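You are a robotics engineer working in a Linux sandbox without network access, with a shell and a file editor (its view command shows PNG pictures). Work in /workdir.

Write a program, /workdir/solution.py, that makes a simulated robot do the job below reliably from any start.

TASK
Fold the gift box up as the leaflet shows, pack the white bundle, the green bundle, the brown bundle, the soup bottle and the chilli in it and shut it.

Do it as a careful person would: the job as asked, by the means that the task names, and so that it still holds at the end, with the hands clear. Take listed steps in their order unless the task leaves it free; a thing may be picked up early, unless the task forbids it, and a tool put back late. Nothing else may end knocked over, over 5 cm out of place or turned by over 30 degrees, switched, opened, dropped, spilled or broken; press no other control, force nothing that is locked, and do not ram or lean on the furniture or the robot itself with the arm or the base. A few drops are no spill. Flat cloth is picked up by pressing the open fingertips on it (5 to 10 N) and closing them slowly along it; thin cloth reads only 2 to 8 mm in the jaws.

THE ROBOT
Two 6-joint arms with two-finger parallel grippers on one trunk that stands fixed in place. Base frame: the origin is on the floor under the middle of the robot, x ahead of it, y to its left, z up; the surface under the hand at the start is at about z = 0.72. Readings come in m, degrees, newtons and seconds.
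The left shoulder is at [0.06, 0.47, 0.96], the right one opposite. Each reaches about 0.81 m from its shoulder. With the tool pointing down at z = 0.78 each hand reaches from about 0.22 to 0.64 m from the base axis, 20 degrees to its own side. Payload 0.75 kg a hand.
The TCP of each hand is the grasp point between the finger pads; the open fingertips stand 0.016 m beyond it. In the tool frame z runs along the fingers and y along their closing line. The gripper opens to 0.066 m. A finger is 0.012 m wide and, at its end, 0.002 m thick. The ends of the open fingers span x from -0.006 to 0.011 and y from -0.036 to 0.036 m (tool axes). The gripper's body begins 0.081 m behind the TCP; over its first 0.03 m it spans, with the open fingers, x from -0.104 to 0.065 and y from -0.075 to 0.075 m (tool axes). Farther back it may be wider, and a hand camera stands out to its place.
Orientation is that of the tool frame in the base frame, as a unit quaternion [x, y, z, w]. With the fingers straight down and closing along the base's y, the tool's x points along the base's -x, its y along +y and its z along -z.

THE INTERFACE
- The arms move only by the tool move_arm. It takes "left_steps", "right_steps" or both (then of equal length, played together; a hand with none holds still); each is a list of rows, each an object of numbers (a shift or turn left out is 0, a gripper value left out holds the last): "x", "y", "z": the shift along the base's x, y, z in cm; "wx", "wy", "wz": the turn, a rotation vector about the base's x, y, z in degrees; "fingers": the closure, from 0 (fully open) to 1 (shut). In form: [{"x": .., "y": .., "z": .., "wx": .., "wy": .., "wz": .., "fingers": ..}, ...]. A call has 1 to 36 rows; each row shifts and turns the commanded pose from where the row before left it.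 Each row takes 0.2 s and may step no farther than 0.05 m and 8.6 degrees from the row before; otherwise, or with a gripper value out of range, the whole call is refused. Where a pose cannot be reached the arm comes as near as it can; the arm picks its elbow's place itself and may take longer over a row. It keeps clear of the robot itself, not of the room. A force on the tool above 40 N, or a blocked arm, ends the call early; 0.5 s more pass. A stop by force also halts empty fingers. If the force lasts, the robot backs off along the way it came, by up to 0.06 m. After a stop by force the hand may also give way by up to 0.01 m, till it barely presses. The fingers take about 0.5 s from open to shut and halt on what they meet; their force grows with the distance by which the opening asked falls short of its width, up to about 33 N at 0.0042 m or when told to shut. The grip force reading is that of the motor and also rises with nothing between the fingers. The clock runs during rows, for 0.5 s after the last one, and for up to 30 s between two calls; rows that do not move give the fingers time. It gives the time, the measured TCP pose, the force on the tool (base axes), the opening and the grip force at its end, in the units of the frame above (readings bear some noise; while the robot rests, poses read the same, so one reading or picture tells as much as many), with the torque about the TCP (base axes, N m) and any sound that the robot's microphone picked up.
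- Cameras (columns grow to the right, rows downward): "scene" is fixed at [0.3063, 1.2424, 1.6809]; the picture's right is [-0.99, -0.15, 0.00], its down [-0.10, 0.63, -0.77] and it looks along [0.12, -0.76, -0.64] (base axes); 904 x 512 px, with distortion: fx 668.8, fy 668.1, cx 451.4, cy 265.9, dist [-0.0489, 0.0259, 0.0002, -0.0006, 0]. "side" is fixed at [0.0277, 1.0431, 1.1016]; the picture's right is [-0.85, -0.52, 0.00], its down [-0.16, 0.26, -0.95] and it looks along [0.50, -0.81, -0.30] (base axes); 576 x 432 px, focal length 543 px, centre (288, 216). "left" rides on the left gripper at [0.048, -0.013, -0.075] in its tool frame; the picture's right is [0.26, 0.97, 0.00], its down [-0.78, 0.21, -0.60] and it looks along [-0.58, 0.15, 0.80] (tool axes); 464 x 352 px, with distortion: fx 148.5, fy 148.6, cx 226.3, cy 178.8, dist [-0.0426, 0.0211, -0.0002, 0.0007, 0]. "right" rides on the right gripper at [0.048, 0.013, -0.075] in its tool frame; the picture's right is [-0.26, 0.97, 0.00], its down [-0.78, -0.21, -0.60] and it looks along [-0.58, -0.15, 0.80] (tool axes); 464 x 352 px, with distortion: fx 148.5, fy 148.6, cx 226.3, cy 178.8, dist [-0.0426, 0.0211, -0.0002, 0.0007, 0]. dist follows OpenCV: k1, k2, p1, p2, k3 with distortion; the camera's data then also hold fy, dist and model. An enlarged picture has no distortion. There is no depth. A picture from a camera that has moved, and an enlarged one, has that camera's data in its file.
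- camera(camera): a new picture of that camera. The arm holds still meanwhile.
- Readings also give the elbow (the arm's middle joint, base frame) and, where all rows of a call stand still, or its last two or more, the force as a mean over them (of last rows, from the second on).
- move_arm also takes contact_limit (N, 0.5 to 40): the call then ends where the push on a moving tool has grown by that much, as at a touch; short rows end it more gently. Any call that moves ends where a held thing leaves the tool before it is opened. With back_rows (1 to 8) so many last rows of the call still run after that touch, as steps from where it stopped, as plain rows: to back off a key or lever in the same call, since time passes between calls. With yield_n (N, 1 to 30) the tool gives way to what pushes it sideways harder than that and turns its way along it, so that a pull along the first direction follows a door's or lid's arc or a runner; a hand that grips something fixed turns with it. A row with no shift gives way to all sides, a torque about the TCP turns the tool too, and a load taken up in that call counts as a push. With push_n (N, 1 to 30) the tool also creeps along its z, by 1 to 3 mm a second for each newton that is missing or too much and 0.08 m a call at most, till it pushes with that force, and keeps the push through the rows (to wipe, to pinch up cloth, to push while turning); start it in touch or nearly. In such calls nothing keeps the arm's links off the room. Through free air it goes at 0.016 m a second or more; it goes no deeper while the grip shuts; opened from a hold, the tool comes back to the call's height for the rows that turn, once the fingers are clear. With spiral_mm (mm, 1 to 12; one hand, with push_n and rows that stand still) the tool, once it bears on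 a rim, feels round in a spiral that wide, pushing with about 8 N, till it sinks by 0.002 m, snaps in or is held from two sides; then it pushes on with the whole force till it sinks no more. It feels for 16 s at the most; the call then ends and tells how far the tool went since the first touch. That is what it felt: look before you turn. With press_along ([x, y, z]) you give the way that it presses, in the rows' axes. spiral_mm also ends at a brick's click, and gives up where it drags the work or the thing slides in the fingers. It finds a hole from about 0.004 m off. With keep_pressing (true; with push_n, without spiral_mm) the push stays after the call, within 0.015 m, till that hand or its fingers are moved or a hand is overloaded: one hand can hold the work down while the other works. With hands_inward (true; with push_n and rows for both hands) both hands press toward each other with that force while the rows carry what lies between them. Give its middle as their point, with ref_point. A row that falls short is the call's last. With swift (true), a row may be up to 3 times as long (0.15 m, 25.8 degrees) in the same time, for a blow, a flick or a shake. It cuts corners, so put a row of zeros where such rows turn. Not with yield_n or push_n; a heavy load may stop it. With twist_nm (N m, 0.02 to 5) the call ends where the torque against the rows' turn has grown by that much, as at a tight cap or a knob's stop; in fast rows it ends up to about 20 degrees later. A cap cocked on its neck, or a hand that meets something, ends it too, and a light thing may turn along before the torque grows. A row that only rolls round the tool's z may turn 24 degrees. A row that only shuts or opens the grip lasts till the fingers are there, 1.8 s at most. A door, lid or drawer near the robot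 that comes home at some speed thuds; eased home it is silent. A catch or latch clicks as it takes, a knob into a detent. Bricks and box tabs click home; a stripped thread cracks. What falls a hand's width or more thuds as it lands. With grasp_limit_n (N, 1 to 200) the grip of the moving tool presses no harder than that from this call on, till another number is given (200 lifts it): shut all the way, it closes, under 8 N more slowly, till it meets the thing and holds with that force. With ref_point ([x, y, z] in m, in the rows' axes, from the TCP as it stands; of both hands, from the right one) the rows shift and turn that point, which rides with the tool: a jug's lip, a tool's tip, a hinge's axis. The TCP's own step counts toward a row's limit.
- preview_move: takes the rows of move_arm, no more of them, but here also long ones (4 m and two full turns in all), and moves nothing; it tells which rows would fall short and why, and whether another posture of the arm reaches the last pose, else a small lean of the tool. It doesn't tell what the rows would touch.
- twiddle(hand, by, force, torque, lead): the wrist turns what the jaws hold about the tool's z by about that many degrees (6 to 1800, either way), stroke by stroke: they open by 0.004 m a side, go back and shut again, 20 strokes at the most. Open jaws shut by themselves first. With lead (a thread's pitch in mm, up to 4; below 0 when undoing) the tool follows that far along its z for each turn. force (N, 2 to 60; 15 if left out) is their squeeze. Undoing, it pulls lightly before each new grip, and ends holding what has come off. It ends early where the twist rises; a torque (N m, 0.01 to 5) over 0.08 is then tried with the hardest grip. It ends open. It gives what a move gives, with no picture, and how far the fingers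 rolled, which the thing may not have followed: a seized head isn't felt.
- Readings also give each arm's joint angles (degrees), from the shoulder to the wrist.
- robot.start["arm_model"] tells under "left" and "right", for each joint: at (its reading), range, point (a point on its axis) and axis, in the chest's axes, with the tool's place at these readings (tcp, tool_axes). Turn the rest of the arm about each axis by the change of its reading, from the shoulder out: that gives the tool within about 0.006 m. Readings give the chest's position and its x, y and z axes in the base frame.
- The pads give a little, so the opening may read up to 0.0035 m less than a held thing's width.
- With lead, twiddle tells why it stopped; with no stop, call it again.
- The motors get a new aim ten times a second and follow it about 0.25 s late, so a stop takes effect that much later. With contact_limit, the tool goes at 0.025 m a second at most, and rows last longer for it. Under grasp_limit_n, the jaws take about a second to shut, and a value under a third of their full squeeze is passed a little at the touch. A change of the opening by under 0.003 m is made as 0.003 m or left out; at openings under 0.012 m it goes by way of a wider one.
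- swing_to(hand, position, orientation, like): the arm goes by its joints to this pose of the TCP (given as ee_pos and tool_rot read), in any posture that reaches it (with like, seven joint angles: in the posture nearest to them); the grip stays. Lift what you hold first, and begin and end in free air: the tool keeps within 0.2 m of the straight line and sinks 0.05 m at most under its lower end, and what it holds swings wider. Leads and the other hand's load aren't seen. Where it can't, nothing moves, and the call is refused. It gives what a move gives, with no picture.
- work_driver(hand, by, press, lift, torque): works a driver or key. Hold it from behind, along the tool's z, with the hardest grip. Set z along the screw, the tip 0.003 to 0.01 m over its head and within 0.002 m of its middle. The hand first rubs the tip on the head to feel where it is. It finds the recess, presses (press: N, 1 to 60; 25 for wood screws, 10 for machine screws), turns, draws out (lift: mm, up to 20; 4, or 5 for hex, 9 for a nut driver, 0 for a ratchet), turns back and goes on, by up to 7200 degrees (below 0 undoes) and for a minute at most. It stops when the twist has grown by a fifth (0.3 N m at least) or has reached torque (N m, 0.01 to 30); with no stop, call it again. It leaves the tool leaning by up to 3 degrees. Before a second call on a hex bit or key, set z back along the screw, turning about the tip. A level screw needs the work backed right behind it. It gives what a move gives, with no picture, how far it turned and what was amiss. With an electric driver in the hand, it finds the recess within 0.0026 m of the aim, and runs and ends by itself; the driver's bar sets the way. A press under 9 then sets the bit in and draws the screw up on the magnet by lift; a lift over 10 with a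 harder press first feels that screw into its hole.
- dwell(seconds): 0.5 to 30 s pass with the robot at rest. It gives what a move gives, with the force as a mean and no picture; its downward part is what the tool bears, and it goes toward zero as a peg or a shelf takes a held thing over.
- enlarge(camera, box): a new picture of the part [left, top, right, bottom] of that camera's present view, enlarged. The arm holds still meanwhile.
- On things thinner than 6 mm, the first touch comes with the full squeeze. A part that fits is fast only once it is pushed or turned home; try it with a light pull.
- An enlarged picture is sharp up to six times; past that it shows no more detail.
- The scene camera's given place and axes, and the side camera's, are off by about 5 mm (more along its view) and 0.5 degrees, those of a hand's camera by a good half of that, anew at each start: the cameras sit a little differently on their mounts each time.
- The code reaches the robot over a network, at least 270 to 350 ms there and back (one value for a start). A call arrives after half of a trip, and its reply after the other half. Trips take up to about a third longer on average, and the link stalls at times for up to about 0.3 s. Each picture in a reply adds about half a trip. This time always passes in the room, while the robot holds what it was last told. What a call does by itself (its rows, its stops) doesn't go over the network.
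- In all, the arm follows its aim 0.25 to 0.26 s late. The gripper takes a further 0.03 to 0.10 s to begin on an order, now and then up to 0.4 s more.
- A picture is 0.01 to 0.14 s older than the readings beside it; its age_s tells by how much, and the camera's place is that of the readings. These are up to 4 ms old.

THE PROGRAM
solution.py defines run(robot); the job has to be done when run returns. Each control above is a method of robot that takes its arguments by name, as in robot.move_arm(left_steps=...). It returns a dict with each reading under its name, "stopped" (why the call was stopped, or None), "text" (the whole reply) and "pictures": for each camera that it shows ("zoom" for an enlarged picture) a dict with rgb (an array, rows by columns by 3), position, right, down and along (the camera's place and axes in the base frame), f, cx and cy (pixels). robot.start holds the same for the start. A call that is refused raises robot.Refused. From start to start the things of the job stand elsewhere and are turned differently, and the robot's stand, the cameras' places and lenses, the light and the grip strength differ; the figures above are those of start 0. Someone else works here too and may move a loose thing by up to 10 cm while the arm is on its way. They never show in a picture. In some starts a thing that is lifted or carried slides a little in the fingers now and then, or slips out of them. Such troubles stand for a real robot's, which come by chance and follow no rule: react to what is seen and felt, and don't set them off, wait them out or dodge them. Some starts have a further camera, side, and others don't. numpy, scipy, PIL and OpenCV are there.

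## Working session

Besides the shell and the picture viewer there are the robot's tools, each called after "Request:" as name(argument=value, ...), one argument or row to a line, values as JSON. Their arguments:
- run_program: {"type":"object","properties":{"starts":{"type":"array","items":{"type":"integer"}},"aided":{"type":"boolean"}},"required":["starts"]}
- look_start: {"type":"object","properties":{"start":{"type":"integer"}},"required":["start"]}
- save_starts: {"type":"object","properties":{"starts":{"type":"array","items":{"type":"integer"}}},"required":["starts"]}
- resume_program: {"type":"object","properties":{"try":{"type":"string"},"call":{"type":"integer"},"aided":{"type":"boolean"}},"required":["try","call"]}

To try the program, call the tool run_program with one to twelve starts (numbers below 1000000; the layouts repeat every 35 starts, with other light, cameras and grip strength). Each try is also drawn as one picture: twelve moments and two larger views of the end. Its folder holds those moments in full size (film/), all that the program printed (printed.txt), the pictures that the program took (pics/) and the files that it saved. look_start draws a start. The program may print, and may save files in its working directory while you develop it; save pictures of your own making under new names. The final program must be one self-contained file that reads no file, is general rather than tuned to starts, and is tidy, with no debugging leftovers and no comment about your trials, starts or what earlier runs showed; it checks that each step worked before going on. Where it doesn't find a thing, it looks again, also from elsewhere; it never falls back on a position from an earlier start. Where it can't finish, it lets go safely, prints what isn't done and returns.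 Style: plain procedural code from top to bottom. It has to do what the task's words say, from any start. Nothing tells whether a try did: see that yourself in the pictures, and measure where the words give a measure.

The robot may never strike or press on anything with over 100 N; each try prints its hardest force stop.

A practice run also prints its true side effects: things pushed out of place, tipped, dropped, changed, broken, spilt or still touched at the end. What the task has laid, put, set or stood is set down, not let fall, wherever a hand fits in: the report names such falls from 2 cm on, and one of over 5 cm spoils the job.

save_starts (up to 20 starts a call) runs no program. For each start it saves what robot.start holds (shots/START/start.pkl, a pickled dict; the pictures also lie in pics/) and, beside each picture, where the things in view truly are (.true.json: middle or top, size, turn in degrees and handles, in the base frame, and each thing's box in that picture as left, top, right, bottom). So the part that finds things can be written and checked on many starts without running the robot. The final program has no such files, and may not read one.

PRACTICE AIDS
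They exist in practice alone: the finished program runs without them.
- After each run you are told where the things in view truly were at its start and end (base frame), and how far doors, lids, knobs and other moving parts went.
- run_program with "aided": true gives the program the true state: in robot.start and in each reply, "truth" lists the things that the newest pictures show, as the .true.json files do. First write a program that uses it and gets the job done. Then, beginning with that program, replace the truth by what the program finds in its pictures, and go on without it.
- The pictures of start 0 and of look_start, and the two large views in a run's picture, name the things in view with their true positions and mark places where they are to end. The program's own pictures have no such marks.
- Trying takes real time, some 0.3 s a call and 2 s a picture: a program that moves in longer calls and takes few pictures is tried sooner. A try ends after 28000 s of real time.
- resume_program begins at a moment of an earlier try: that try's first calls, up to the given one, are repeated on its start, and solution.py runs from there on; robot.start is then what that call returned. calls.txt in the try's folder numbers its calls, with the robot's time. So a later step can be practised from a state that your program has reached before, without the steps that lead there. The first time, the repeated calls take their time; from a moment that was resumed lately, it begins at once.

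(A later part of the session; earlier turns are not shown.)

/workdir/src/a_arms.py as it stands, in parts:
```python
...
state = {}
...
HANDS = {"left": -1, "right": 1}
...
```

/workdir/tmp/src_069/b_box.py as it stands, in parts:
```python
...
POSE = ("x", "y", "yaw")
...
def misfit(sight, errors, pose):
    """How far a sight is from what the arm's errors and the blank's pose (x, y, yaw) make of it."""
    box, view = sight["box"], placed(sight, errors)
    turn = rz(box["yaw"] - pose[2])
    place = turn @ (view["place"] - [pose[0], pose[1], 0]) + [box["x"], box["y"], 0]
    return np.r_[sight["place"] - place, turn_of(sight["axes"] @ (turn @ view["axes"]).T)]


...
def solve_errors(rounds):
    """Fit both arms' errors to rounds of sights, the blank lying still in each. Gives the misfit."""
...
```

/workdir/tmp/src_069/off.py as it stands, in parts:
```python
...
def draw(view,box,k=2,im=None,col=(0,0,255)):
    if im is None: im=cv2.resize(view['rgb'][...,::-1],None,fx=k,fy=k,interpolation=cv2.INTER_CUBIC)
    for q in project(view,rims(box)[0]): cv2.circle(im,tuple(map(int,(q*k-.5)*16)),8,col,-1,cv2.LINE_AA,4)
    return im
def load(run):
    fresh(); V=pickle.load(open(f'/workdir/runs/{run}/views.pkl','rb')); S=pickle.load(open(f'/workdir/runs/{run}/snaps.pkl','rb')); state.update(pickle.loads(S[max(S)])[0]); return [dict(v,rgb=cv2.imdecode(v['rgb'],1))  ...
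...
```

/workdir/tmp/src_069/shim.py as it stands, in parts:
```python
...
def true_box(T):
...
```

```bash
cd /workdir/src && cat shim.py dry.py marg.py off.py ed.py mk x_full.py x_rec.py x_in.py; cat ../dev/sum ../dev/last; ls /workdir /workdir/runs 2>/dev/null | tail -40
```

```text
# ===== development shim (not part of the final program)
import pickle, traceback, sys, time
np.set_printoptions(suppress=True, linewidth=200, precision=1)
D = dict(n=0, truth={}, now={}, last=[], views=[], snaps={}, off=np.zeros(3), cheat=(), dry=False, t0=time.time())
TRUE = {'front':'front wall','top':'wall top','inner':'inner wall','back':'back wall','flap':'lid flap','far wing':'right lid wing','near wing':'left lid wing'}
SHORT = {n:''.join(w[0] for w in n.split()).upper() if ' ' in n else n[:2].title() for n in PANELS}
def say(*a):
    with open('out.txt','a') as f: print(*a,file=f)
def true_box(T):
    if 'gift box' not in T: return {}
    c=np.array(T['gift box']['centre'])*1000; b=dict(x=c[0],y=c[1],yaw=T['gift box']['yaw'])
    for n in list(PANELS)[1:]:
        t=T.get('gift box '+TRUE.get(n,n.replace('far','right').replace('near','left')))
        if t: b[n]=t['now']
    if 'gift box lid' in T and 'back' not in b:
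        p=(np.array(T['gift box lid']['pivot'])*1000-c)@rz(b['yaw']); a=np.degrees(np.arctan2(p[2],p[1]-81.5)); b['back']=a if a>2 else 0
    return b
def true_thing(n): t=D['truth'][n]; return np.array([t['centre'][0]*1000,t['centre'][1]*1000,t['yaw']*(n!='chilli')])
def snap(): D['snaps'][D['n']]=pickle.dumps(({k:v for k,v in state.items() if k!='robot'},{k:D[k] for k in('n','truth','off')}))
class Spy:
    def __init__(z,r): z.r=r; z.Refused=r.Refused; z.start=z.note(r.start,0)
    def note(z,r,k=1):
        D['n']+=k; r=dict(r)
        if 'truth' in r: D['now']={t['name']:t for t in r.pop('truth')}; D['truth'].update(D['now'])
        if 'left_ee_pos' in r and k:
            x=[l[:170] for l in r['text'].split('\n') if not l.startswith(('t:','left_','right_','chest','left joints','right joints','truth')) and 'stops so far' not in l]
            if x and not r.get('pictures'): say(D['n'],'!',x)
        return r
    def __getattr__(z,n): return lambda **k:z.note(getattr(z.r,n)(**k))
def where():
    f=sys._getframe(2); c=[]
    while f and f.f_code.co_name!='run':
        if f.f_code.co_name not in('work','move','play','press','wrapped','hover','see_box','take_view'): c.append('%s:%d'%(f.f_code.co_name[:9],f.f_lineno-f.f_code.co_firstlineno))
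        f=f.f_back
    return c[0] if c else ''
def changes():
    b=true_box(D['now']); a=['%s%d'%(SHORT[k],round(v)) for k,v in b.items() if k in SHORT and abs(v)>.7]
    if b: a.insert(0,'[%d,%d,%d,t%d]'%(b['x'],b['y'],b['yaw'],D['now']['gift box']['tilt']))
    new=[x for x in a if x not in D['last']]; key=lambda x:re.match(r'\D+',x.replace('-','')).group(); D['last']=[x for x in D['last'] if key(x) not in map(key,new)]+new
    return ' '.join(new)
def show(h):
    q=joints(h); p,R,J=forward(h,q); Jt=(J[:3]+np.cross(J[3:].T,R@TIP).T).T/STIFFNESS[:,None]
    F=(state[h]['load'][:3]-np.linalg.lstsq(Jt,np.radians(q-state[h]['goal']),rcond=None)[0])@box_frame()[0]; p=finger(h); g=in_box_frame(tip_pose(h,state[h]['goal'])[0])
    say(D['n'],where(),('%s(%.0f %.0f %.1f) e(%.0f %.0f %.0f) f(%.0f %.0f %.0f) w%.1f'%(h[0].upper(),*p,*(p-g),*F,opening(h))).replace('-0 ','0 ').replace('-0)','0)'),changes())
def traced(f):
    def wrapped(h,*a,**k):
        try: return f(h,*a,**k)
        finally: show(h)
    return wrapped
work,grip=traced(work),traced(grip)
play0=play
def play(*a): play0(*a); snap()
take_view0=take_view
def take_view(h):
    v=take_view0(h); D['views'].append(dict(v,rgb=cv2.imencode('.jpg',v['rgb'],[cv2.IMWRITE_JPEG_QUALITY,98,cv2.IMWRITE_JPEG_SAMPLING_FACTOR,0x111111])[1],n=D['n'],tag=where(),prior=dict(state['box']),things=dict(state['things']),truth=dict(D['truth']),now=list(D['now']),width=opening(h),off=D['off'])); snap(); return v
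fit_outline0=fit_outline
def fit_outline(*a): r=fit_outline0(*a); D['q']=r[2:]; return r
see_box0=see_box
def see_box(h,*a):
    if D['dry']: return take_view(h)
    prior=dict(state['box'])
    view=see_box0(h,*a)
    b,t=state['box'],true_box(D['now'])
    snap()
    if not t: return say(D['n'],where(),'see',h[0],'%d/%.2f'%D['q'],' '.join('%s%.0f'%(SHORT.get(k,k),v) for k,v in b.items() if k not in SHORT or abs(v-prior[k])>2)) or view
    e=np.array([b[k]-t[k] for k in('x','y','yaw')])-D['off']; bad=[k for k in b if k in SHORT and k in t and k not in state['fixed'] and abs(b[k]-t[k])>3]
    say(D['n'],where(),'see',h[0],'%d/%.2f'%D['q'],e,' '.join('%s%.0f/%.0f'%(SHORT[k],b[k],t[k]) for k in bad))
    return view
match_thing0=match_thing
def match_thing(view,n,lifted=0):
    if D['dry']: return state['things'].get(n,true_thing(n)),np.ones(1)-lifted
    r,m=match_thing0(view,n,lifted); w=where()
    if n in D['now'] and (m.min()>0 or 'look' in w):
        e=r-true_thing(n)-D['off']; e[2]=(e[2]+90)%180-90; say(D['n'],w,'spot',n,e,'%.2f@%d'%(m.min(),m.argmin()))
    elif 'look' in w: say(D['n'],w,'spot',n,r,'%.2f@%d'%(m.min(),m.argmin()))
    return r,m
solve_errors0=solve_errors
def solve_errors(rounds):
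    r=solve_errors0(rounds); t=true_box(D['truth']); b=state['box']
    if t: D['off']=np.array([b['x']-t['x'],b['y']-t['y'],0])
    say(D['n'],'cal %.1f'%r,[sum(s['hand']==h for s in rounds[-1]) for h in HANDS],np.array(list(b.values())),D['off'],*[state[h]['errors'][10:13] for h in HANDS]); return r
plan_carry0=plan_carry
def plan_carry(h,n,p):
    r=plan_carry0(h,n,p)
    if r: say(D['n'],'plan',h,n,state['things'][n].round(),np.round(r[0]),np.round(r[1]))
    return r
def resume(run,n):
    a,b=pickle.loads(pickle.load(open(f'/workdir/runs/{run}/snaps.pkl','rb'))[n]); state.update(fixed={},loose=()); state.update(a); D.update(b)
def resume_any(*options):
    for run,n in options:
        if abs(pickle.loads(pickle.load(open(f'/workdir/runs/{run}/snaps.pkl','rb'))[n])[0]['reply']['t']-state['robot'].start['t'])<3: return resume(run,n)
    raise KeyError(state['robot'].start['t'])
def steps(first=0,last=99):
    for s in STEPS[first:last]:
        def logged():
            say('==',s.__name__,D['n'],'t%.0f'%state['reply']['t']); snap()
            try: s()
            except Exception as e:
                say('TROUBLE',D['n'],repr(e)[:200],' '.join('%s:%d'%(f.name,f.lineno) for f in traceback.extract_tb(e.__traceback__)[1:] if f.name not in('wrapped','require')),changes()); raise
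        assert any(attempt(logged) for _ in range(D.get('tries',3)))


def run(robot):
    robot=Spy(robot)
    if 'left_ee_pos' in robot.start: begin(robot)
    state['robot']=robot
    try: main()
    except Exception as e:
        say('FAIL',D['n'],repr(e)[:300],' '.join('%s:%d'%(f.name,f.lineno) for f in traceback.extract_tb(e.__traceback__)[2:]),changes())
    else: say('DONE',D['n'],'t%.0f'%state['reply']['t'],{SHORT.get(k,k):round(v) for k,v in true_box(D['now']).items()})
    finally:
        if not D['dry']: pickle.dump(D['views'],open('views.pkl','wb')); pickle.dump(D['snaps'],open('snaps.pkl','wb'))
import sys,pickle,json,os,numpy as np
os.chdir('/workdir/tmp')
for s in map(int,sys.argv[1:]):
    open('out.txt','w').close(); G={}; exec(compile(open('/workdir/solution.py').read(),'solution.py','exec'),G); S=G['state']
    class Dry:
        Refused=KeyError
        def __init__(z):
            z.start=pickle.load(open(f'/workdir/shots/{s}/start.pkl','rb')); z.pics=z.start.pop('pictures'); z.r=dict(z.start,text='t:',stopped=None)
            z.start['truth']=[t for c in z.pics for t in json.load(open(f'/workdir/shots/{s}/pics/000_{c}.true.json'))['things']]
        def move_arm(z,**k):
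            for h in('left','right'):
                q=S[h]['goal']; z.r[h+'_ee_pos']=G['forward'](h,q)[0]/1000+[0,0,.72]; z.r[h+'_joint angles']=np.insert(q,2,0)
                for row in k.get(h+'_steps',[]):
                    if 'fingers' in row:
                        w=66*(1-row['fingers']); f=sys._getframe()
                        while f and w==0:
                            n=f.f_code.co_name; w={'twist_ear':2,'raise_lid':2,'roll_inner_wall':10}.get(n,0) or (n=='pry' and f.f_locals['depth']+2) or (n=='take' and f.f_locals['wide']); f=f.f_back
                        z.r[h+'_gripper_width']=w/1000
                    assert np.linalg.norm([row.get(a,0) for a in 'xyz'])<5 and np.linalg.norm([row.get('w'+a,0) for a in 'xyz'])<8.6,row
            z.r['t']+=1+.2*max(len(k.get(h+'_steps',[])) for h in('left','right')); S['clicks']+=1
            return dict(z.r)
        def dwell(z,seconds): z.r['t']+=seconds; return dict(z.r)
        def camera(z,camera): return dict(pictures={camera:z.pics[camera]})
    def cal(stands):
        if not S['rounds']: S['rounds']=[0]; S['box']={k:v for k,v in G['true_box'](G['D']['truth']).items() if k in('x','y','yaw')}
        for h in stands:
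            for st in stands[h]:
                if G['solve'](h,np.array(st[:3]),G['pointing'](*st[3:])) is None: print('bad stand',h,st)
            G['rest'](h)
    G['calibrate']=cal; G['lid_is_down0']=G['lid_is_down']; G['lid_is_down']=lambda:G['lid_is_down0']() or 1; G['D']['dry']=True; G['snap']=lambda:0; G['run'](Dry()); L=open('out.txt').read().split('\n')
    if os.environ.get('P'): print('\n'.join(l for l in L if os.environ['P'] in l))
    print(s,L[-2][:250])
exec(open('/workdir/src/off.py').read()); fresh()
REC=pickle.load(open('/workdir/tmp/rec.pkl','rb')); G={}
a=np.radians(68.5+ELBOW_KINK)
def room(w):
    r=length(w[:2]); e=UPPER_ARM*np.array([np.sin(a),np.cos(a)])
    far=np.sqrt(603**2-w[2]**2)
    if w[2]<605*np.cos(a): far=min(far,e[0]+np.sqrt(FOREARM**2-(w[2]-e[1])**2))
    return far-r
for st,n,h,p,R0 in REC:
    A=rz(st[2]); P=A@p+[st[0],st[1],0]; R=A@R0; w=P-R@TIP-HAND*R[:,2]-shoulder(h); q=inverse(h,P-R@TIP,R); H=HULL@R.T+P
    G.setdefault((st,n,h),[]).append((room(w),q[4],175-abs(q[5]),126-q[4],H[H[:,2]<170,0].min(initial=999),-H[:,0].max(),H[:,2].min()))
    if len(sys.argv)>1 and sys.argv[1] in n and h[0]==sys.argv[2]: print(n,p.round(),q.round(),round(room(w)))
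print('room q5 q6lim q5lim xmin xmax zmin')
for k,v in G.items():
    m=np.min(v,0); bad=m<[25,25,12,8,195,-590,25]
    if bad.any(): print(k[1],k[2][0],' '.join(('*%d' if b else '%d')%abs(x) for x,b in zip(m,bad)))
import pickle,glob,json,time,sys,os
for f in sorted(glob.glob('/workdir/src/[a-e]_*.py')): exec(compile(open(f).read(),f,'exec'))
sys.path.insert(0,'/workdir/dev'); from mont import mont
np.set_printoptions(suppress=True,linewidth=200,precision=1)
def fresh():
    state.clear(); state.update(clicks=0,rounds=[],box=dict(x=380,y=220,yaw=0),things={},fixed={},loose=(),**{h:dict(errors=np.zeros(16),width=OPEN) for h in HANDS})
def draw(view,box,k=2,im=None,col=(0,0,255)):
    if im is None: im=cv2.resize(view['rgb'][...,::-1],None,fx=k,fy=k,interpolation=cv2.INTER_CUBIC)
    for q in project(view,rims(box)[0]): cv2.circle(im,tuple(map(int,(q*k-.5)*16)),8,col,-1,cv2.LINE_AA,4)
    return im
def load(run):
    fresh(); V=pickle.load(open(f'/workdir/runs/{run}/views.pkl','rb')); S=pickle.load(open(f'/workdir/runs/{run}/snaps.pkl','rb')); state.update(pickle.loads(S[max(S)])[0]); return [dict(v,rgb=cv2.imdecode(v['rgb'],1)) if v['rgb'].ndim<3 else v for v in V]
exec(''.join(l for l in re.findall(r'(?ms)^(TRUE =.*?\n|SHORT =.*?\n|def true_box.*?return b\n)',open('/workdir/src/shim.py').read())))
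import re
def sub(f,a,b,n=1):
    s=open(f).read(); assert s.count(a)>=1 and (n==0 or s.count(a)==n),(f,a,s.count(a)); open(f,'w').write(s.replace(a,b))
def func(f,name,text):
    s=open(f).read(); m=re.search(r'(?ms)^def %s\(.*?(?=^\S|\Z)'%name,s); assert m,name
    open(f,'w').write(s[:m.start()]+(text.strip('\n')+'\n\n\n' if text else '')+s[m.end():])
A,B,C,D,E='a_arms.py b_box.py c_find.py d_carry.py e_fold.py'.split()
#!/bin/bash
cd /workdir/src; cat [a-e]_*.py ${1:+shim.py} "$@" > ../solution.py; python3 -m py_compile ../solution.py; date
def main():
    steps()
    wait(30)
def main():
    global play0, slide, calibrate
    REC=[]; p0=play0
    def play0(hand,path,free):
        f=sys._getframe(1); names=[]
        while f.f_code.co_name!='main':
            if f.f_code.co_name not in('play','move','work','wrapped','swing','steps','press'): names.append(f.f_code.co_name[:10]+(':'+SHORT[f.f_locals['name']] if f.f_locals.get('name') in SHORT else ''))
            f=f.f_back
        if 'rest' not in names:
            for q,_,w in path[-1:] if names[0]=='hover' else path:
                p,R=tip_pose(hand,q); REC.append((state['station'],' '.join(names[::-1]),hand,in_box_frame(p),box_frame()[0].T@R))
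        p0(hand,path,free)
    def slide(st):
        state['station']=st; state['box'].update(zip(POSE,st)); A=box_frame()[0].T
        hold('left',(0,25),A@pointing(90,0,20),0); rise('left',120); hold('right',(0,-25),A@pointing(90,0,-np.interp(st[1],[50,145],[20,42])),0); rise('right',120); rest('right')
    state['rounds']=[0]
    try:
        for s in STEPS[2:]:
            if s not in(pack_things,clear_table): s()
    finally: pickle.dump(REC,open('rec.pkl','wb'))

wait0=wait
def wait(s):
    wait0(s)
    if s>1: say('wait',s,'%.1f'%opening('right'),state['reply']['right_finger_force'],changes())
grip0,finger0=grip,finger
def main():
    global grip,finger
    resume_any(('069_start15',557))
    grip=lambda h,w,f=14:grip0(h,w,f)
    roll_inner_wall()
    grip=grip0
    lock_front_wall()
#!/bin/bash
# summary of the newest batch
n=${1:-$(ls /workdir/runs | tail -1 | cut -c1-3)}
for d in /workdir/runs/${n}_*; do echo "# $(basename $d)"; grep -E "TROUBLE|FAIL|DONE|^end| ! " $d/out.txt | grep -v "held thing left" | cut -c1-${W:-190}; done; date
#!/bin/bash
# last [cols width]: the newest run's log and a montage of its zooms
d=$(ls -d /workdir/runs/* | tail -1); echo $d; cut -c1-200 $d/out.txt | tail -${N:-80}; tail -5 $d/printed.txt
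ls $d/pics/*_zoom.png >/dev/null 2>&1 && python3 /workdir/dev/mont.py ${1:-3} ${2:-480} g=0.8 $d/pics/*_zoom.png
059_start2
059_start9
060_start2
061_start10
062_start10
063_start10
064_start10
065_start0
065_start2
065_start4
065_start5
065_start7
065_start8
066_start8
067_start8
068_start1
068_start11
068_start12
068_start13
068_start14
068_start15
068_start3
068_start6
069_start10
069_start15
069_start16
069_start17
069_start18
069_start19
069_start3
069_start35
069_start37
069_start39
069_start40
069_start9
070_start15
071_start15
072_start15
073_start15
074_start15
```

```bash
cd /workdir/src && ls -la ../runs/069_start3 ../runs/069_start17 | head -40; cut -c1-200 ../runs/069_start3/out.txt | head -80
```

```text
../runs/069_start17:
total 28700
drwxr-xr-x   4 agent agent     4096 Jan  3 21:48 .
drwxr-xr-x 128 agent agent     4096 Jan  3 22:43 ..
-rw-r--r--   1 agent agent    14678 Jan  1  1970 calls.txt
drwxr-xr-x   2 agent agent     4096 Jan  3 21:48 film
-rw-r--r--   1 agent agent  1279023 Jan  1  1970 film.png
-rw-r--r--   1 agent agent    17136 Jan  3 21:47 out.txt
drwxr-xr-x   2 agent agent    12288 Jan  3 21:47 pics
-rw-r--r--   1 agent agent      138 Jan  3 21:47 printed.txt
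-rw-r--r--   1 agent agent 18202367 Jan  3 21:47 snaps.pkl
-rw-r--r--   1 agent agent    75359 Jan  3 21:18 solution.py
-rw-r--r--   1 agent agent  9753321 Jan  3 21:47 views.pkl

../runs/069_start3:
total 19284
drwxr-xr-x   4 agent agent     4096 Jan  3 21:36 .
drwxr-xr-x 128 agent agent     4096 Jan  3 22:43 ..
-rw-r--r--   1 agent agent     8711 Jan  1  1970 calls.txt
drwxr-xr-x   2 agent agent     4096 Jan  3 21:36 film
-rw-r--r--   1 agent agent  1266269 Jan  1  1970 film.png
-rw-r--r--   1 agent agent     6920 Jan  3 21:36 out.txt
drwxr-xr-x   2 agent agent    12288 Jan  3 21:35 pics
-rw-r--r--   1 agent agent      138 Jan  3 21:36 printed.txt
-rw-r--r--   1 agent agent 10170396 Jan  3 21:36 snaps.pkl
-rw-r--r--   1 agent agent    75359 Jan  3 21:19 solution.py
-rw-r--r--   1 agent agent  8173804 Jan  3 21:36 views.pkl
== look_around 0 t0
39 cal 1.2 [6, 6] [451.6 144.2  16.9] [ 7.6 -7.8  0. ] [5.5 1.1 1.5] [ 1.  -3.  -0.8]
== clear_table 39 t90
42 survey:9 spot white bundle [-9.6  0.3 -2. ] 0.26@0
42 survey:9 spot green bundle [-10.1   0.8  -0.5] 0.17@8
42 survey:9 spot soup bottle [-15.   -8.5   0. ] 0.00@7
42 survey:9 spot chilli [-8.8 -0.7  0. ] 0.19@3
48 survey:9 spot soup bottle [-7.5 -3.  -1. ] 0.13@4
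58 survey:9 spot brown bundle [-9.6 -0.7 -1. ] 0.30@8
58 plan right green bundle [ 424. -228.  210.] [390.   0.   0.] [ 310. -550.  450.]
61 look_at_t:7 spot green bundle [-7.6  0.3  0. ] 0.28@0
65 take:8 R(-132 -349 7.4) e(1 0 -2) f(-1 0 3) w22.7 [444,152,18,t0]
70 set_down:6 R(-337 -623 9.0) e(1 -1 0) f(0 0 0) w29.4 
74 look_at_t:7 spot green bundle [-15.6   7.8  -0.5] 0.26@0
74 plan right brown bundle [ 510. -370.   -3.] [-3.  0.  0.] [ 370. -550.  -90.]
77 look_at_t:7 spot brown bundle [-9.1 -0.2 -1. ] 0.30@8
81 take:8 R(-93 -508 9.7) e(1 1 1) f(-1 0 0) w22.4 
86 set_down:6 R(-279 -640 9.2) e(1 1 0) f(0 -1 -1) w29.4 
90 look_at_t:7 spot brown bundle [-15.1   4.8  -1. ] 0.30@8
90 plan right white bundle [ 367. -114.  184.] [364.   0.   0.] [ 430. -550.  450.]
93 look_at_t:7 spot white bundle [-3.6  1.3 -1.5] 0.28@0
97 take:8 R(-149 -223 9.4) e(1 1 0) f(-1 -1 1) w22.4 
102 set_down:6 R(-221 -659 8.3) e(2 -1 -1) f(-1 0 2) w29.4 
106 look_at_t:7 spot white bundle [-15.1   5.3  -1. ] 0.29@0
106 plan right soup bottle [590. -74. 203.] [383. -30.   0.] [ 490. -550.  450.]
110 look_at_t:7 spot soup bottle [-2.5 -2.  -1. ] 0.06@5
114 take:8 R(75 -248 9.4) e(1 1 0) f(1 0 -1) w31.5 
119 set_down:6 R(-165 -676 9.4) e(1 -1 0) f(0 0 -2) w38.5 
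123 look_at_t:7 spot soup bottle [-13.6   3.8  -1. ] -0.09@5
123 plan right chilli [ 702. -216.    0.] [ 30 -38   0] [ 535 -475   90]
126 look_at_t:7 spot chilli [-2.3 -1.2  0. ] 0.20@3
130 take:8 R(144 -420 11.1) e(3 0 2) f(-2 0 1) w33.9 
135 set_down:6 R(-99 -616 11.0) e(2 1 2) f(0 0 -2) w40.9 
139 look_at_t:7 spot chilli [-11.3   8.3   0. ] 0.20@3
142 survey:9 spot white bundle [-13.1  -4.7  -0.5] 0.20@0
142 survey:9 spot green bundle [-12.1  -2.7  -0.5] 0.20@0
142 survey:9 spot brown bundle [-12.6  -3.2  -1. ] 0.29@0
142 survey:9 spot soup bottle [-13.1  -2.2  -0.5] 0.24@4
142 survey:9 spot chilli [-11.8  -0.2   0. ] 0.19@3
== measure_arms 143 t340
146 slide:6 see l 169/0.97 [-0.1  0.8 -1.3] 
149 hold:2 see l 170/0.99 [-0.5  0.1 -1.1] 
151 hold:4 L(0 24 5.7) e(0 -1 3) f(1 -1 -3) w0.0 [444,151,18,t0]
152 hold:5 L(0 23 5.7) e(0 -1 1) f(0 0 -15) w0.0 [445,151,18,t0]
153 drag:7 L(-5 24 5.5) e(-5 1 0) f(-2 -3 -15) w0.0 [384,90,15,t0]
154 drag:7 L(-3 22 5.7) e(-3 -1 0) f(3 2 -12) w0.0 [387,90,15,t0]
155 drag:8 L(0 22 5.6) e(3 0 1) f(0 0 -1) w0.0 [390,91,15,t0]
164 slide:6 see l 193/0.90 [-0.3  0.8 -0.8] 
173 hold:2 see r 135/1.00 [-2.9  1.6 -0.7] 
175 hold:4 R(3 -23 9.7) e(3 2 7) f(0 0 -3) w0.0 [389,91,15,t0]
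176 hold:5 R(4 -22 10.0) e(1 1 1) f(0 0 -7) w0.0 [389,92,15,t0]
179 hold:2 see l 175/0.89 [-0.2  0.5 -0.4] 
181 hold:4 L(34 265 3.3) e(-1 0 0) f(1 0 -2) w0.0 
182 hold:5 L(34 265 3.4) e(0 0 1) f(0 0 -16) w0.0 
183 drag:7 L(37 265 3.3) e(2 0 0) f(2 1 -9) w0.0 [393,92,11,t0]
184 drag:7 L(37 265 3.1) e(3 0 0) f(2 0 -10) w0.0 [397,92,7,t0]
185 drag:7 L(37 265 3.6) e(3 0 0) f(-4 0 -14) w0.0 
186 drag:8 L(37 265 3.3) e(0 0 1) f(0 0 -1) w0.0 
192 slide:6 see l 122/0.79 [-1.1  1.1 -0.7] 
195 hold:2 see l 125/0.79 [-1.1  0.7 -0.7] 
197 hold:4 L(-1 24 5.6) e(-1 -1 3) f(1 -1 -3) w0.0 
198 hold:5 L(0 23 5.7) e(1 -1 1) f(0 0 -16) w0.0 [398,91,7,t0]
199 drag:7 L(-2 25 5.8) e(-2 2 0) f(-2 -2 -17) w0.0 [389,92,7,t0]
200 drag:7 L(-2 24 5.4) e(-2 1 0) f(2 -2 -15) w0.0 
201 drag:8 L(-2 23 5.8) e(1 -1 1) f(0 0 -2) w0.0 [390,91,7,t0]
210 slide:6 see l 200/0.92 [-1.   0.5 -1.1] 
285 cal 3.8 [12, 11] [405.8  77.5   5.3] [ 15.8 -13.5   0. ] [ 6.3  0.5 -2.6] [ 1.  -2.6 -0.7]
359 cal 2.1 [12, 11] [401.4  82.2   5.8] [11.4 -8.8  0. ] [5.2 1.  0.6] [ 0.9 -2.7 -0.6]
== pry_sides 359 t830
367 slide:6 see l 199/0.86 [-0.   0.9 -1.2] 
375 hold:2 see l 198/0.86 [ 0.   1.2 -1.3] 
377 hold:4 L(1 26 3.2) e(1 1 0) f(1 -1 -1) w0.0 
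378 hold:5 L(1 26 3.1) e(0 0 1) f(0 0 -15) w0.0 
379 drag:7 L(1 27 3.1) e(-1 0 0) f(1 3 -14) w0.0 [392,151,8,t0]
380 drag:7 L(1 27 3.0) e(0 1 0) f(1 -1 -14) w0.0 
381 drag:8 L(1 26 3.1) e(0 -1 1) f(0 0 -2) w0.0 [393,151,8,t0]
385 slide:6 see l 115/0.75 [ 2.6  0.2 -1. ] 
388 pry:16 see l 98/0.91 [ 1.4  2.5 -1.1] 
391 pry:19 L(128 44 2.4) e(1 -1 1) f(0 0 -1) w66.1 [392,151,8,t0]
392 pry:20 L(130 44 0.6) e(2 -1 -1) f(-2 1 -18) w64.8 
```

```bash
cd /workdir/src && cut -c1-220 ../runs/069_start3/out.txt | tail -n +81; cat > t1.py <<'EOF'
exec(open('/workdir/src/off.py').read())
V=load('069_start3')
ims=[]
for v in V:
    if v['n']>=360:
        t=true_box(v['truth']); 
        print(v['n'],v['tag'],{k:round(x,1) for k,x in v['prior'].items()})
        ims.append(draw(v,v['prior'],1))
print(len(ims))
ims=ims[:12]
while len(ims)%4: ims.append(ims[0]*0)
cv2.imwrite('/workdir/tmp/m.png',np.vstack([np.hstack(ims[i:i+4]) for i in range(0,len(ims),4)]))
EOF
python3 t1.py
```

```text
393 pry:21 L(129 43 0.7) e(1 -1 -1) f(-2 1 -18) w55.6 [396,151,8,t0]
394 pry:25 L(131 43 0.7) e(2 -1 1) f(-3 2 -19) w52.2 
395 pry:29 L(127 42 17.9) e(1 0 1) f(-3 2 -17) w50.0 [395,151,8,t0] FS38
404 pry:16 see l 219/0.85 [ 1.6  0.8 -0.7] 
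407 pry:19 L(-128 0 1.3) e(-1 0 0) f(1 -1 -1) w64.0 [391,152,8,t0]
408 pry:20 L(-128 0 -0.9) e(0 1 -1) f(0 0 -19) w64.4 
409 pry:21 L(-126 0 -0.6) e(2 1 -1) f(0 -1 -20) w59.8 [390,152,8,t0]
410 pry:25 L(-126 0 -0.6) e(0 0 0) f(0 -1 -22) w59.5 
411 pry:25 L(-128 0 -1.1) e(-2 -1 0) f(1 0 -21) w55.3 
412 pry:29 L(-124 0 17.0) e(0 0 0) f(0 0 -20) w50.4 [391,151,9,t0] FS14 NS40
== raise_sides_and_back_ears 413 t978
416 slide:6 see l 55/0.92 [-280.3  385.3   -9.4] 
418 ! ["left hand out of reach, approached as far as the arm can: row 8 (row 8: the arm would meet the robot's body; short by 0.005 m and 0.0 degrees)"]
TROUBLE 418 Trouble('the left arm was stopped on its way') raise_sides_and_back_ears:1241 slide:1088 hover:576 swing:303 play:1612 play:256 [394,151,9,t0]
419 let_go:5 L(53 42 123.1) e(0 0 1) f(0 0 -3) w64.0 
420 let_go:6 L(53 42 123.1) e(0 0 1) f(0 0 -3) w64.0 
423 let_go:5 R(238 -823 169.0) e(-2 0 0) f(0 0 1) w65.8 NS16
424 let_go:6 R(238 -823 168.9) e(-2 0 0) f(0 0 1) w65.8 
== raise_sides_and_back_ears 426 t1012
427 ! ["left hand out of reach, approached as far as the arm can: row 30 (row 30: the arm would meet the robot's body; short by 0.005 m and 2.0 degrees)"]
TROUBLE 427 Trouble('the left arm was stopped on its way') raise_sides_and_back_ears:1241 slide:1088 hover:576 swing:303 play:1612 play:256 
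428 let_go:5 L(38 38 127.8) e(-1 0 0) f(1 -1 -1) w64.0 
429 let_go:6 L(38 38 127.8) e(-1 0 0) f(1 -1 -1) w64.0 
432 let_go:5 R(242 -825 171.4) e(1 1 1) f(0 0 -1) w65.8 
433 let_go:6 R(242 -825 171.4) e(1 1 1) f(0 0 -1) w65.8 
== raise_sides_and_back_ears 435 t1035
436 ! ["left hand out of reach, approached as far as the arm can: row 30 (row 30: the arm would meet the robot's body; short by 0.004 m and 2.0 degrees)"]
TROUBLE 436 Trouble('the left arm was stopped on its way') raise_sides_and_back_ears:1241 slide:1088 hover:576 swing:303 play:1612 play:256 
437 let_go:5 L(37 38 127.1) e(-1 0 1) f(0 0 -3) w64.0 
438 let_go:6 L(37 38 127.1) e(-1 0 1) f(0 0 -3) w64.0 
441 let_go:5 R(242 -827 170.7) e(0 0 0) f(0 0 0) w65.8 
442 let_go:6 R(242 -827 170.7) e(0 0 0) f(0 0 0) w65.8 
FAIL 444 AssertionError() steps:1660 
362 slide:6 {'x': np.float64(401.4), 'y': np.float64(82.2), 'yaw': np.float64(5.8)}
366 slide:6 {'x': np.float64(401.4), 'y': np.float64(82.2), 'yaw': np.float64(5.8)}
370 hold:2 {'x': np.float64(401.3), 'y': np.float64(83.0), 'yaw': np.float64(5.8)}
374 hold:2 {'x': np.float64(401.3), 'y': np.float64(83.0), 'yaw': np.float64(5.8)}
385 slide:6 {'x': np.float64(404.6), 'y': np.float64(145.0), 'yaw': np.float64(5.7)}
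388 pry:16 {'x': np.float64(406.0), 'y': np.float64(142.3), 'yaw': np.float64(7.0)}
399 pry:16 {'x': np.float64(404.8), 'y': np.float64(144.7), 'yaw': np.float64(6.9), 'far side': 16}
403 pry:16 {'x': np.float64(404.8), 'y': np.float64(144.7), 'yaw': np.float64(6.9), 'far side': 16}
416 slide:6 {'x': np.float64(404.0), 'y': np.float64(144.0), 'yaw': np.float64(7.3), 'far side': np.float64(14.5), 'near side': 16}
9
```

View /workdir/tmp/m.png

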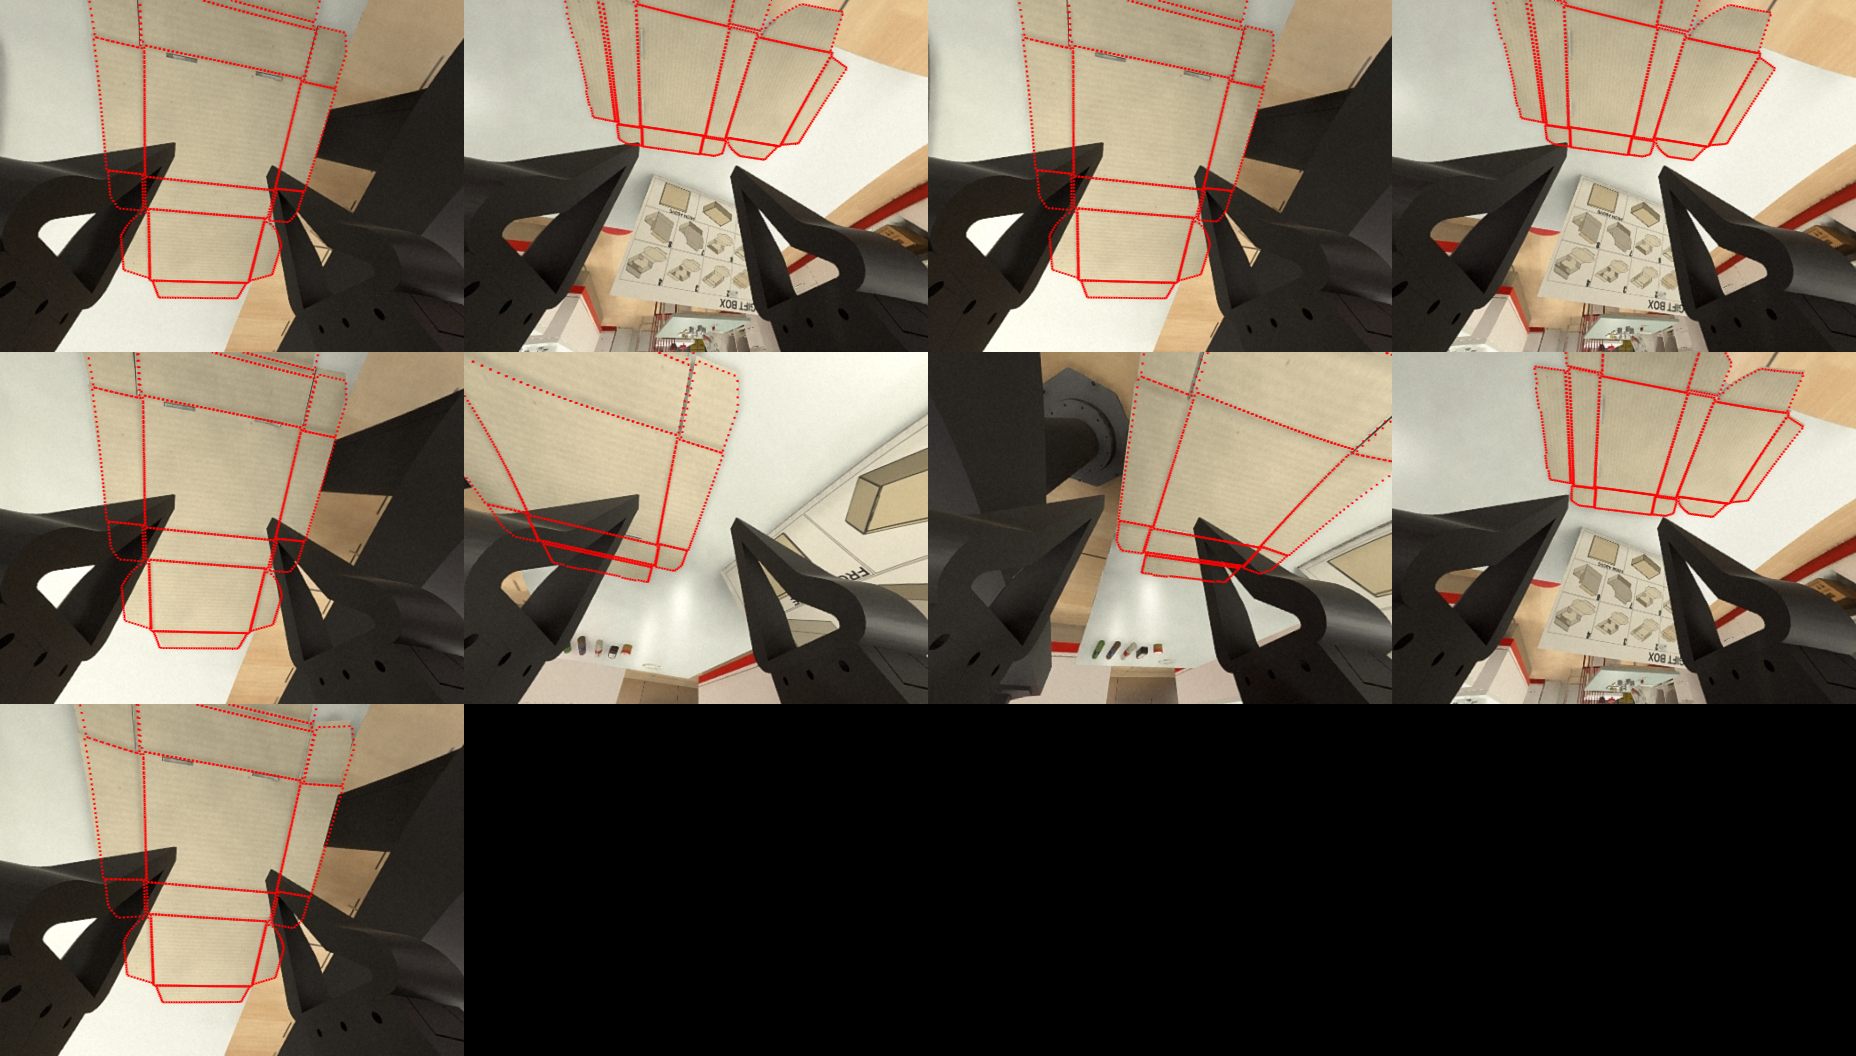

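```bash
cd /workdir/src && cat > t1.py <<'EOF'
exec(open('/workdir/src/off.py').read())
run=sys.argv[1]
V=load(run)
print([len(r) for r in state['rounds']])
for h in HANDS: print(h,state[h]['errors'])
r=solve_errors(state['rounds']); print(r,state['box'])
for s in state['rounds'][-1]:
    m=misfit(s,state[s['hand']]['errors'],[state['box'][k] for k in POSE])
    print(s['hand'][0],s['count'],m,s['weight']@m)
print([(v['n'],{k:round(float(x),1) for k,x in true_box(v['truth']).items() if abs(x)>0.3}) for v in V if 'calib' in v['tag']][::6])
EOF
python3 t1.py 069_start3; grep -h " cal " ../runs/06[589]_*/out.txt | cut -c1-110
```

```text
[12, 23]
left [-0.3  1.6 -1.8  2.6 -2.6  3.   1.5 -1.   1.1  1.6  5.2  1.   0.6 -0.1  0.1  0.1]
right [-2.4 -0.6  0.4  2.9  0.9 -1.2  0.1  0.6 -1.4  0.   0.9 -2.7 -0.6  0.3 -0.2  0. ]
2.04898178037656 {'x': np.float64(401.3500796825983), 'y': np.float64(82.16146284311024), 'yaw': np.float64(5.8177083326531935)}
l 117 [ 0.6 -1.  -0.2 -0.1  0.2  0.1] [ 0.2 -2.   0.7 -0.1  1.1  0.5]
l 110 [ 0.5 -3.3  1.5  0.4  0.3  0.2] [ 0.3 -2.8  0.2  0.1  0.6  0.9]
l 87 [-0.9 -0.3  1.4  0.3  0.   0.2] [-0.4  0.6  1.2  0.8  0.4  0.3]
l 165 [ 1.8  0.9  0.7 -0.2  0.4  0. ] [ 1.5  1.2  0.9 -1.1  2.2  0.1]
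l 102 [ 2.3  0.5  1.1 -0.2  0.5  0. ] [ 0.6  0.9  0.8 -1.   1.8  0.2]
l 154 [ 0.  -0.5  1.2  0.3  0.3 -0.1] [-2.1 -0.4  1.3  1.8  1.4 -0.4]
l 103 [ 1.8  1.1  1.4 -0.   0.6 -0.3] [-1.3  0.2  0.5  0.6  0.9 -1. ]
l 138 [ 0.6 -0.3 -0.2 -0.1  0.1 -0. ] [ 0.4 -0.9 -1.  -0.7  0.3 -0.1]
l 187 [ 0.6  1.9  0.8 -0.1  0.3 -0.3] [ 0.1  2.8 -0.3  0.1  1.2 -2. ]
l 135 [ 0.5  1.2  0.8 -0.   0.4 -0.1] [-0.8  1.6  1.3  0.1  2.1 -0.6]
l 81 [ 296.6 -443.9  -17.5    6.     5.9    6.4] [ 175.  -221.1   26.2   38.     9.1   20.9]
l 125 [-0.5 -1.2  1.9 -0.2  0.2 -0.2] [-0.7 -1.9  1.3  0.3  1.  -0.6]
r 76 [-0.3 -1.1 -0.3  0.2  0.   0. ] [-0.2 -1.3  0.6  1.2  0.   0. ]
r 184 [ 0.5 -0.2 -0.5  0.2  0.1 -0. ] [ 0.6 -0.  -0.8  1.3  0.3 -0.1]
r 207 [ 1.5 -0.4 -1.5  0.1  0.1  0. ] [ 2.2 -0.4 -2.8  1.   0.4  0. ]
r 135 [-0.7 -1.  -0.8 -0.1 -0.2 -0. ] [-0.1 -1.7 -0.4 -0.6 -0.6 -0.3]
r 138 [-0.7 -0.8 -1.4  0.5 -0.3  0.2] [-0.4  2.   1.   1.7 -0.6  0.8]
r 161 [-0.3 -0.5 -0.4  0.1  0.2 -0. ] [-1.3 -0.4 -0.9  1.1  1.1 -0.2]
r 152 [ 1.1  0.5  2.8 -0.4  0.5 -0.1] [ 1.2  0.1 -0.9 -1.3  1.5 -0.7]
r 81 [ 1.8  0.1  0.  -0.1  0.2 -0.2] [ 2.3 -0.2 -0.5 -0.3  0.3 -0.9]
r 60 [ 1.7  2.5  1.3 -0.7  0.5  0.1] [-0.1 -0.4  0.7 -1.   1.6  0.4]
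r 82 [-0.8 -1.7 -0.5  0.3  0.1  0.2] [-1.3 -0.8 -0.9  1.4  0.4  1.2]
r 89 [ 0.1 -0.1  0.3  0.2 -0.   0.1] [0.6 1.  0.3 0.4 0.6 0.5]
[(4, {'x': 444.0, 'y': 152.0, 'yaw': 18.0}), (23, {'x': 444.0, 'y': 152.0, 'yaw': 18.0}), (214, {'x': 390.0, 'y': 91.0, 'yaw': 7.0}), (232, {'x': 390.0, 'y': 91.0, 'yaw': 7.0}), (251, {'x': 390.0, 'y': 91.0, 'yaw': 7.0}), (269, {'x': 390.0, 'y': 91.0, 'yaw': 7.0}), (288, {'x': 390.0, 'y': 91.0, 'yaw': 7.0}), (306, {'x': 390.0, 'y': 91.0, 'yaw': 7.0}), (325, {'x': 390.0, 'y': 91.0, 'yaw': 7.0}), (343, {'x': 390.0, 'y': 91.0, 'yaw': 7.0})]
39 cal 0.8 [6, 6] [429.8 295.  -25. ] [ 1.8 -1.   0. ] [ 0.  -1.   2.1] [ 2.3 -0.1 -2.4]
328 cal 0.8 [11, 12] [396.4  86.4   4.3] [-0.6 -1.6  0. ] [-0.1 -1.3  2. ] [ 2.2  0.1 -2.8]
39 cal 0.8 [6, 6] [311.7 153.4  11.2] [2.7 0.4 0. ] [-1.9  1.7  0.6] [-0.   1.4  0.4]
260 cal 1.1 [12, 11] [397.7  80.9   5.6] [ 2.7 -2.1  0. ] [-2.2  1.9  0.3] [-0.3  1.6  0.2]
39 cal 1.4 [6, 6] [389.3 232.2   6. ] [ 7.3 -2.8  0. ] [-2.5  2.6 -0.9] [ 1.1 -0.4 -4.3]
269 cal 1.3 [12, 11] [397.4  89.8   5.4] [ 6.4 -3.2  0. ] [-2.5  2.4 -1.3] [ 0.7 -0.2 -5.7]
39 cal 1.2 [6, 6] [361.8 237.7 -19.6] [-3.2 -1.3  0. ] [-2.6  2.1 -0.5] [-2.   1.9  1.4]
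258 cal 1.2 [12, 11] [401.   83.4   3.4] [-4.  -2.6  0. ] [-3.   1.7 -0.2] [-2.1  2.   1.2]
39 cal 1.6 [6, 6] [378.2 170.   -6.1] [ 0.2 -1.   0. ] [-1.8  1.   4. ] [-0.7 -1.9  5.2]
319 cal 1.5 [12, 10] [396.6  83.3   2.6] [-1.4 -3.7  0. ] [-2.3  0.7  4. ] [-1.3 -1.5  4.7]
39 cal 1.5 [6, 6] [402.1 128.8 -14.2] [-0.9 -6.2  0. ] [-0.3 -0.3 -0.6] [ 0.5 -2.6 -0.5]
327 cal 1.5 [12, 12] [398.2  82.6   4.1] [-0.8 -7.4  0. ] [-0.5 -0.4 -0.3] [ 0.6 -2.5 -0.7]
39 cal 0.9 [6, 6] [391.8 120.2  35.1] [0.8 1.2 0. ] [-0.7 -1.  -0.2] [-1.5 -1.4 -0. ]
302 cal 1.0 [12, 11] [398.4  83.2   6. ] [ 0.4 -0.8  0. ] [-1.2 -1.2 -0.3] [-1.9 -1.2 -0.2]
39 cal 1.8 [6, 6] [418.9 135.3 -29.2] [0.9 1.3 0. ] [ 2.3  1.  -2. ] [-3.2 -1.9  6.4]
315 cal 1.6 [12, 10] [395.4  87.7   3.3] [0.4 0.7 0. ] [ 2.1  0.7 -1.7] [-3.2 -1.6  6.3]
39 cal 0.9 [6, 6] [343.2 159.    0.5] [-3.8  2.   0. ] [ 2.  -0.6 -1.2] [ 4.9  0.1 -7.6]
278 cal 1.0 [12, 11] [399.1  81.3   2.2] [-2.9  0.3  0. ] [ 1.5 -0.7 -1.6] [ 4.9  0.2 -8. ]
39 cal 1.2 [6, 6] [388.6 260.   13.1] [ 7.6 -6.   0. ] [ 1.8  1.3 -0.4] [-1.   1.6 -0.1]
307 cal 1.3 [12, 11] [397.2  84.2   5. ] [ 5.2 -7.8  0. ] [ 2.   1.1 -1.1] [-1.2  1.8 -0.5]
39 cal 1.2 [6, 6] [366.3 315.2  20.8] [ 6.3 -0.8  0. ] [ 2.6  1.2 -0.6] [ 1.8 -2.  -2. ]
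278 cal 1.5 [12, 11] [400.7  81.    5.7] [ 6.7 -5.   0. ] [ 2.4  0.7 -0.4] [ 1.5 -2.1 -1.6]
39 cal 1.2 [6, 5] [422.2 273.1   5. ] [2.2 6.1 0. ] [1.4 1.7 0.4] [ 2.3 -1.   0.1]
39 cal 1.4 [6, 6] [451.3 144.4  16.9] [ 7.3 -7.6  0. ] [5.4 1.1 1.7] [ 1.1 -3.1 -0.5]
39 cal 1.6 [6, 6] [369.5 223.9  10.3] [ 7.5 -1.1  0. ] [ 2.5 -0.8 -5.2] [-1.  -0.  -0.7]
293 cal 1.6 [12, 11] [396.7  83.2   6. ] [ 5.7 -0.8  0. ] [ 2.  -1.1 -5. ] [-1.2 -0.  -1.6]
39 cal 2.1 [6, 6] [429.  312.1  25.4] [2.  3.1 0. ] [-1.3  1.   0.1] [ 0.2 -1.9  0.6]
313 cal 1.2 [12, 12] [395.8  77.4   5.9] [ -31.2 -231.6    0. ] [-1.4  1.1 -0.2] [-0.1 -1.8  0.3]
39 cal 1.2 [6, 5] [422.8 272.6   4.8] [2.8 5.6 0. ] [1.2 2.  0.2] [ 2.  -1.   0.1]
284 cal 1.2 [12, 11] [394.9  89.6   4.3] [3.9 4.6 0. ] [ 1.1  1.8 -0.5] [ 1.6 -0.9 -0.2]
39 cal 1.2 [6, 6] [381.9 344.9  12.2] [-1.1  4.9  0. ] [-0.2  1.5  1.5] [-3.6 -1.4  4.6]
291 cal 0.9 [12, 11] [396.9  81.5   5. ] [-0.1  1.5  0. ] [-0.7  1.3  1.6] [-3.8 -1.3  4.9]
77 cal 1.1 [6, 4] [388.1 232.   25.7] [12.1  1.   0. ] [-0.6  1.2  4.5] [-2.1  0.4  3.2]
305 cal 1.5 [12, 11] [396.   84.4   6.6] [13.   0.4  0. ] [-1.1  1.   3.8] [-2.3  0.4  3.5]
39 cal 0.9 [6, 6] [369.6 157.   22.7] [ 3.6 -2.   0. ] [ 3.5  1.6 -3.2] [ 0.9 -2.9 -0.1]
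245 cal 1.1 [12, 11] [395.   80.    4.9] [ 2. -5.  0.] [ 3.   1.4 -3.8] [ 0.7 -2.7 -0.3]
39 cal 1.7 [6, 6] [351.1 234.5  16.5] [1.1 4.5 0. ] [-0.   1.4  0. ] [ 0.6  0.1 -0.6]
331 cal 1.5 [12, 11] [402.7  80.4   4.4] [4.7 0.4 0. ] [-0.3  1.2  0.4] [ 0.7 -0.1 -1.3]
39 cal 1.2 [6, 6] [451.6 144.2  16.9] [ 7.6 -7.8  0. ] [5.5 1.1 1.5] [ 1.  -3.  -0.8]
285 cal 3.8 [12, 11] [405.8  77.5   5.3] [ 15.8 -13.5   0. ] [ 6.3  0.5 -2.6] [ 1.  -2.6 -0.7]
359 cal 2.1 [12, 11] [401.4  82.2   5.8] [11.4 -8.8  0. ] [5.2 1.  0.6] [ 0.9 -2.7 -0.6]
39 cal 1.6 [6, 6] [429.7 292.7 -25.2] [ 1.7 -3.3  0. ] [-3.7  1.5  1.8] [ 3.1  0.8 -2.8]
340 cal 1.3 [12, 11] [400.4  90.4   4.6] [-0.6 -2.6  0. ] [-3.8  1.2  1.2] [ 3.5  1.  -4. ]
39 cal 1.2 [6, 6] [311.6 150.7  10.9] [ 2.6 -1.3  0. ] [ 7.  -3.1 -4.6] [-5.8 -1.8  1.2]
259 cal 1.3 [12, 11] [396.6  83.2   5.9] [ 3.6 -2.8  0. ] [ 6.7 -3.2 -5. ] [-6.6 -1.5  1. ]
39 cal 1.4 [6, 6] [388.5 233.1   6.1] [ 6.5 -1.9  0. ] [ 5.3  0.6 -3.5] [-2.9 -2.8  1.1]
223 cal 1.3 [12, 11] [398.3  85.2   4.6] [ 5.3 -1.8  0. ] [ 5.4  0.7 -4.4] [-2.8 -2.8  0.4]
39 cal 1.2 [6, 6] [360.4 238.9 -19.4] [-5.6 -0.1  0. ] [-1.1  2.6  2.2] [-3.2 -3.1  2.4]
245 cal 1.0 [12, 11] [403.1  85.6   4.5] [-3.9 -1.4  0. ] [-0.   2.7  1.4] [-3.3 -2.9  2.2]
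39 cal 0.9 [6, 6] [401.5 112.9  15.3] [2.5 1.9 0. ] [ 0.6 -2.5 -4. ] [ 0.6 -2.  -2.3]
239 cal 1.1 [12, 11] [397.1  78.9   6.8] [ 3.1 -2.1  0. ] [ 0.5 -2.9 -4.6] [ 0.3 -1.9 -2.2]
```

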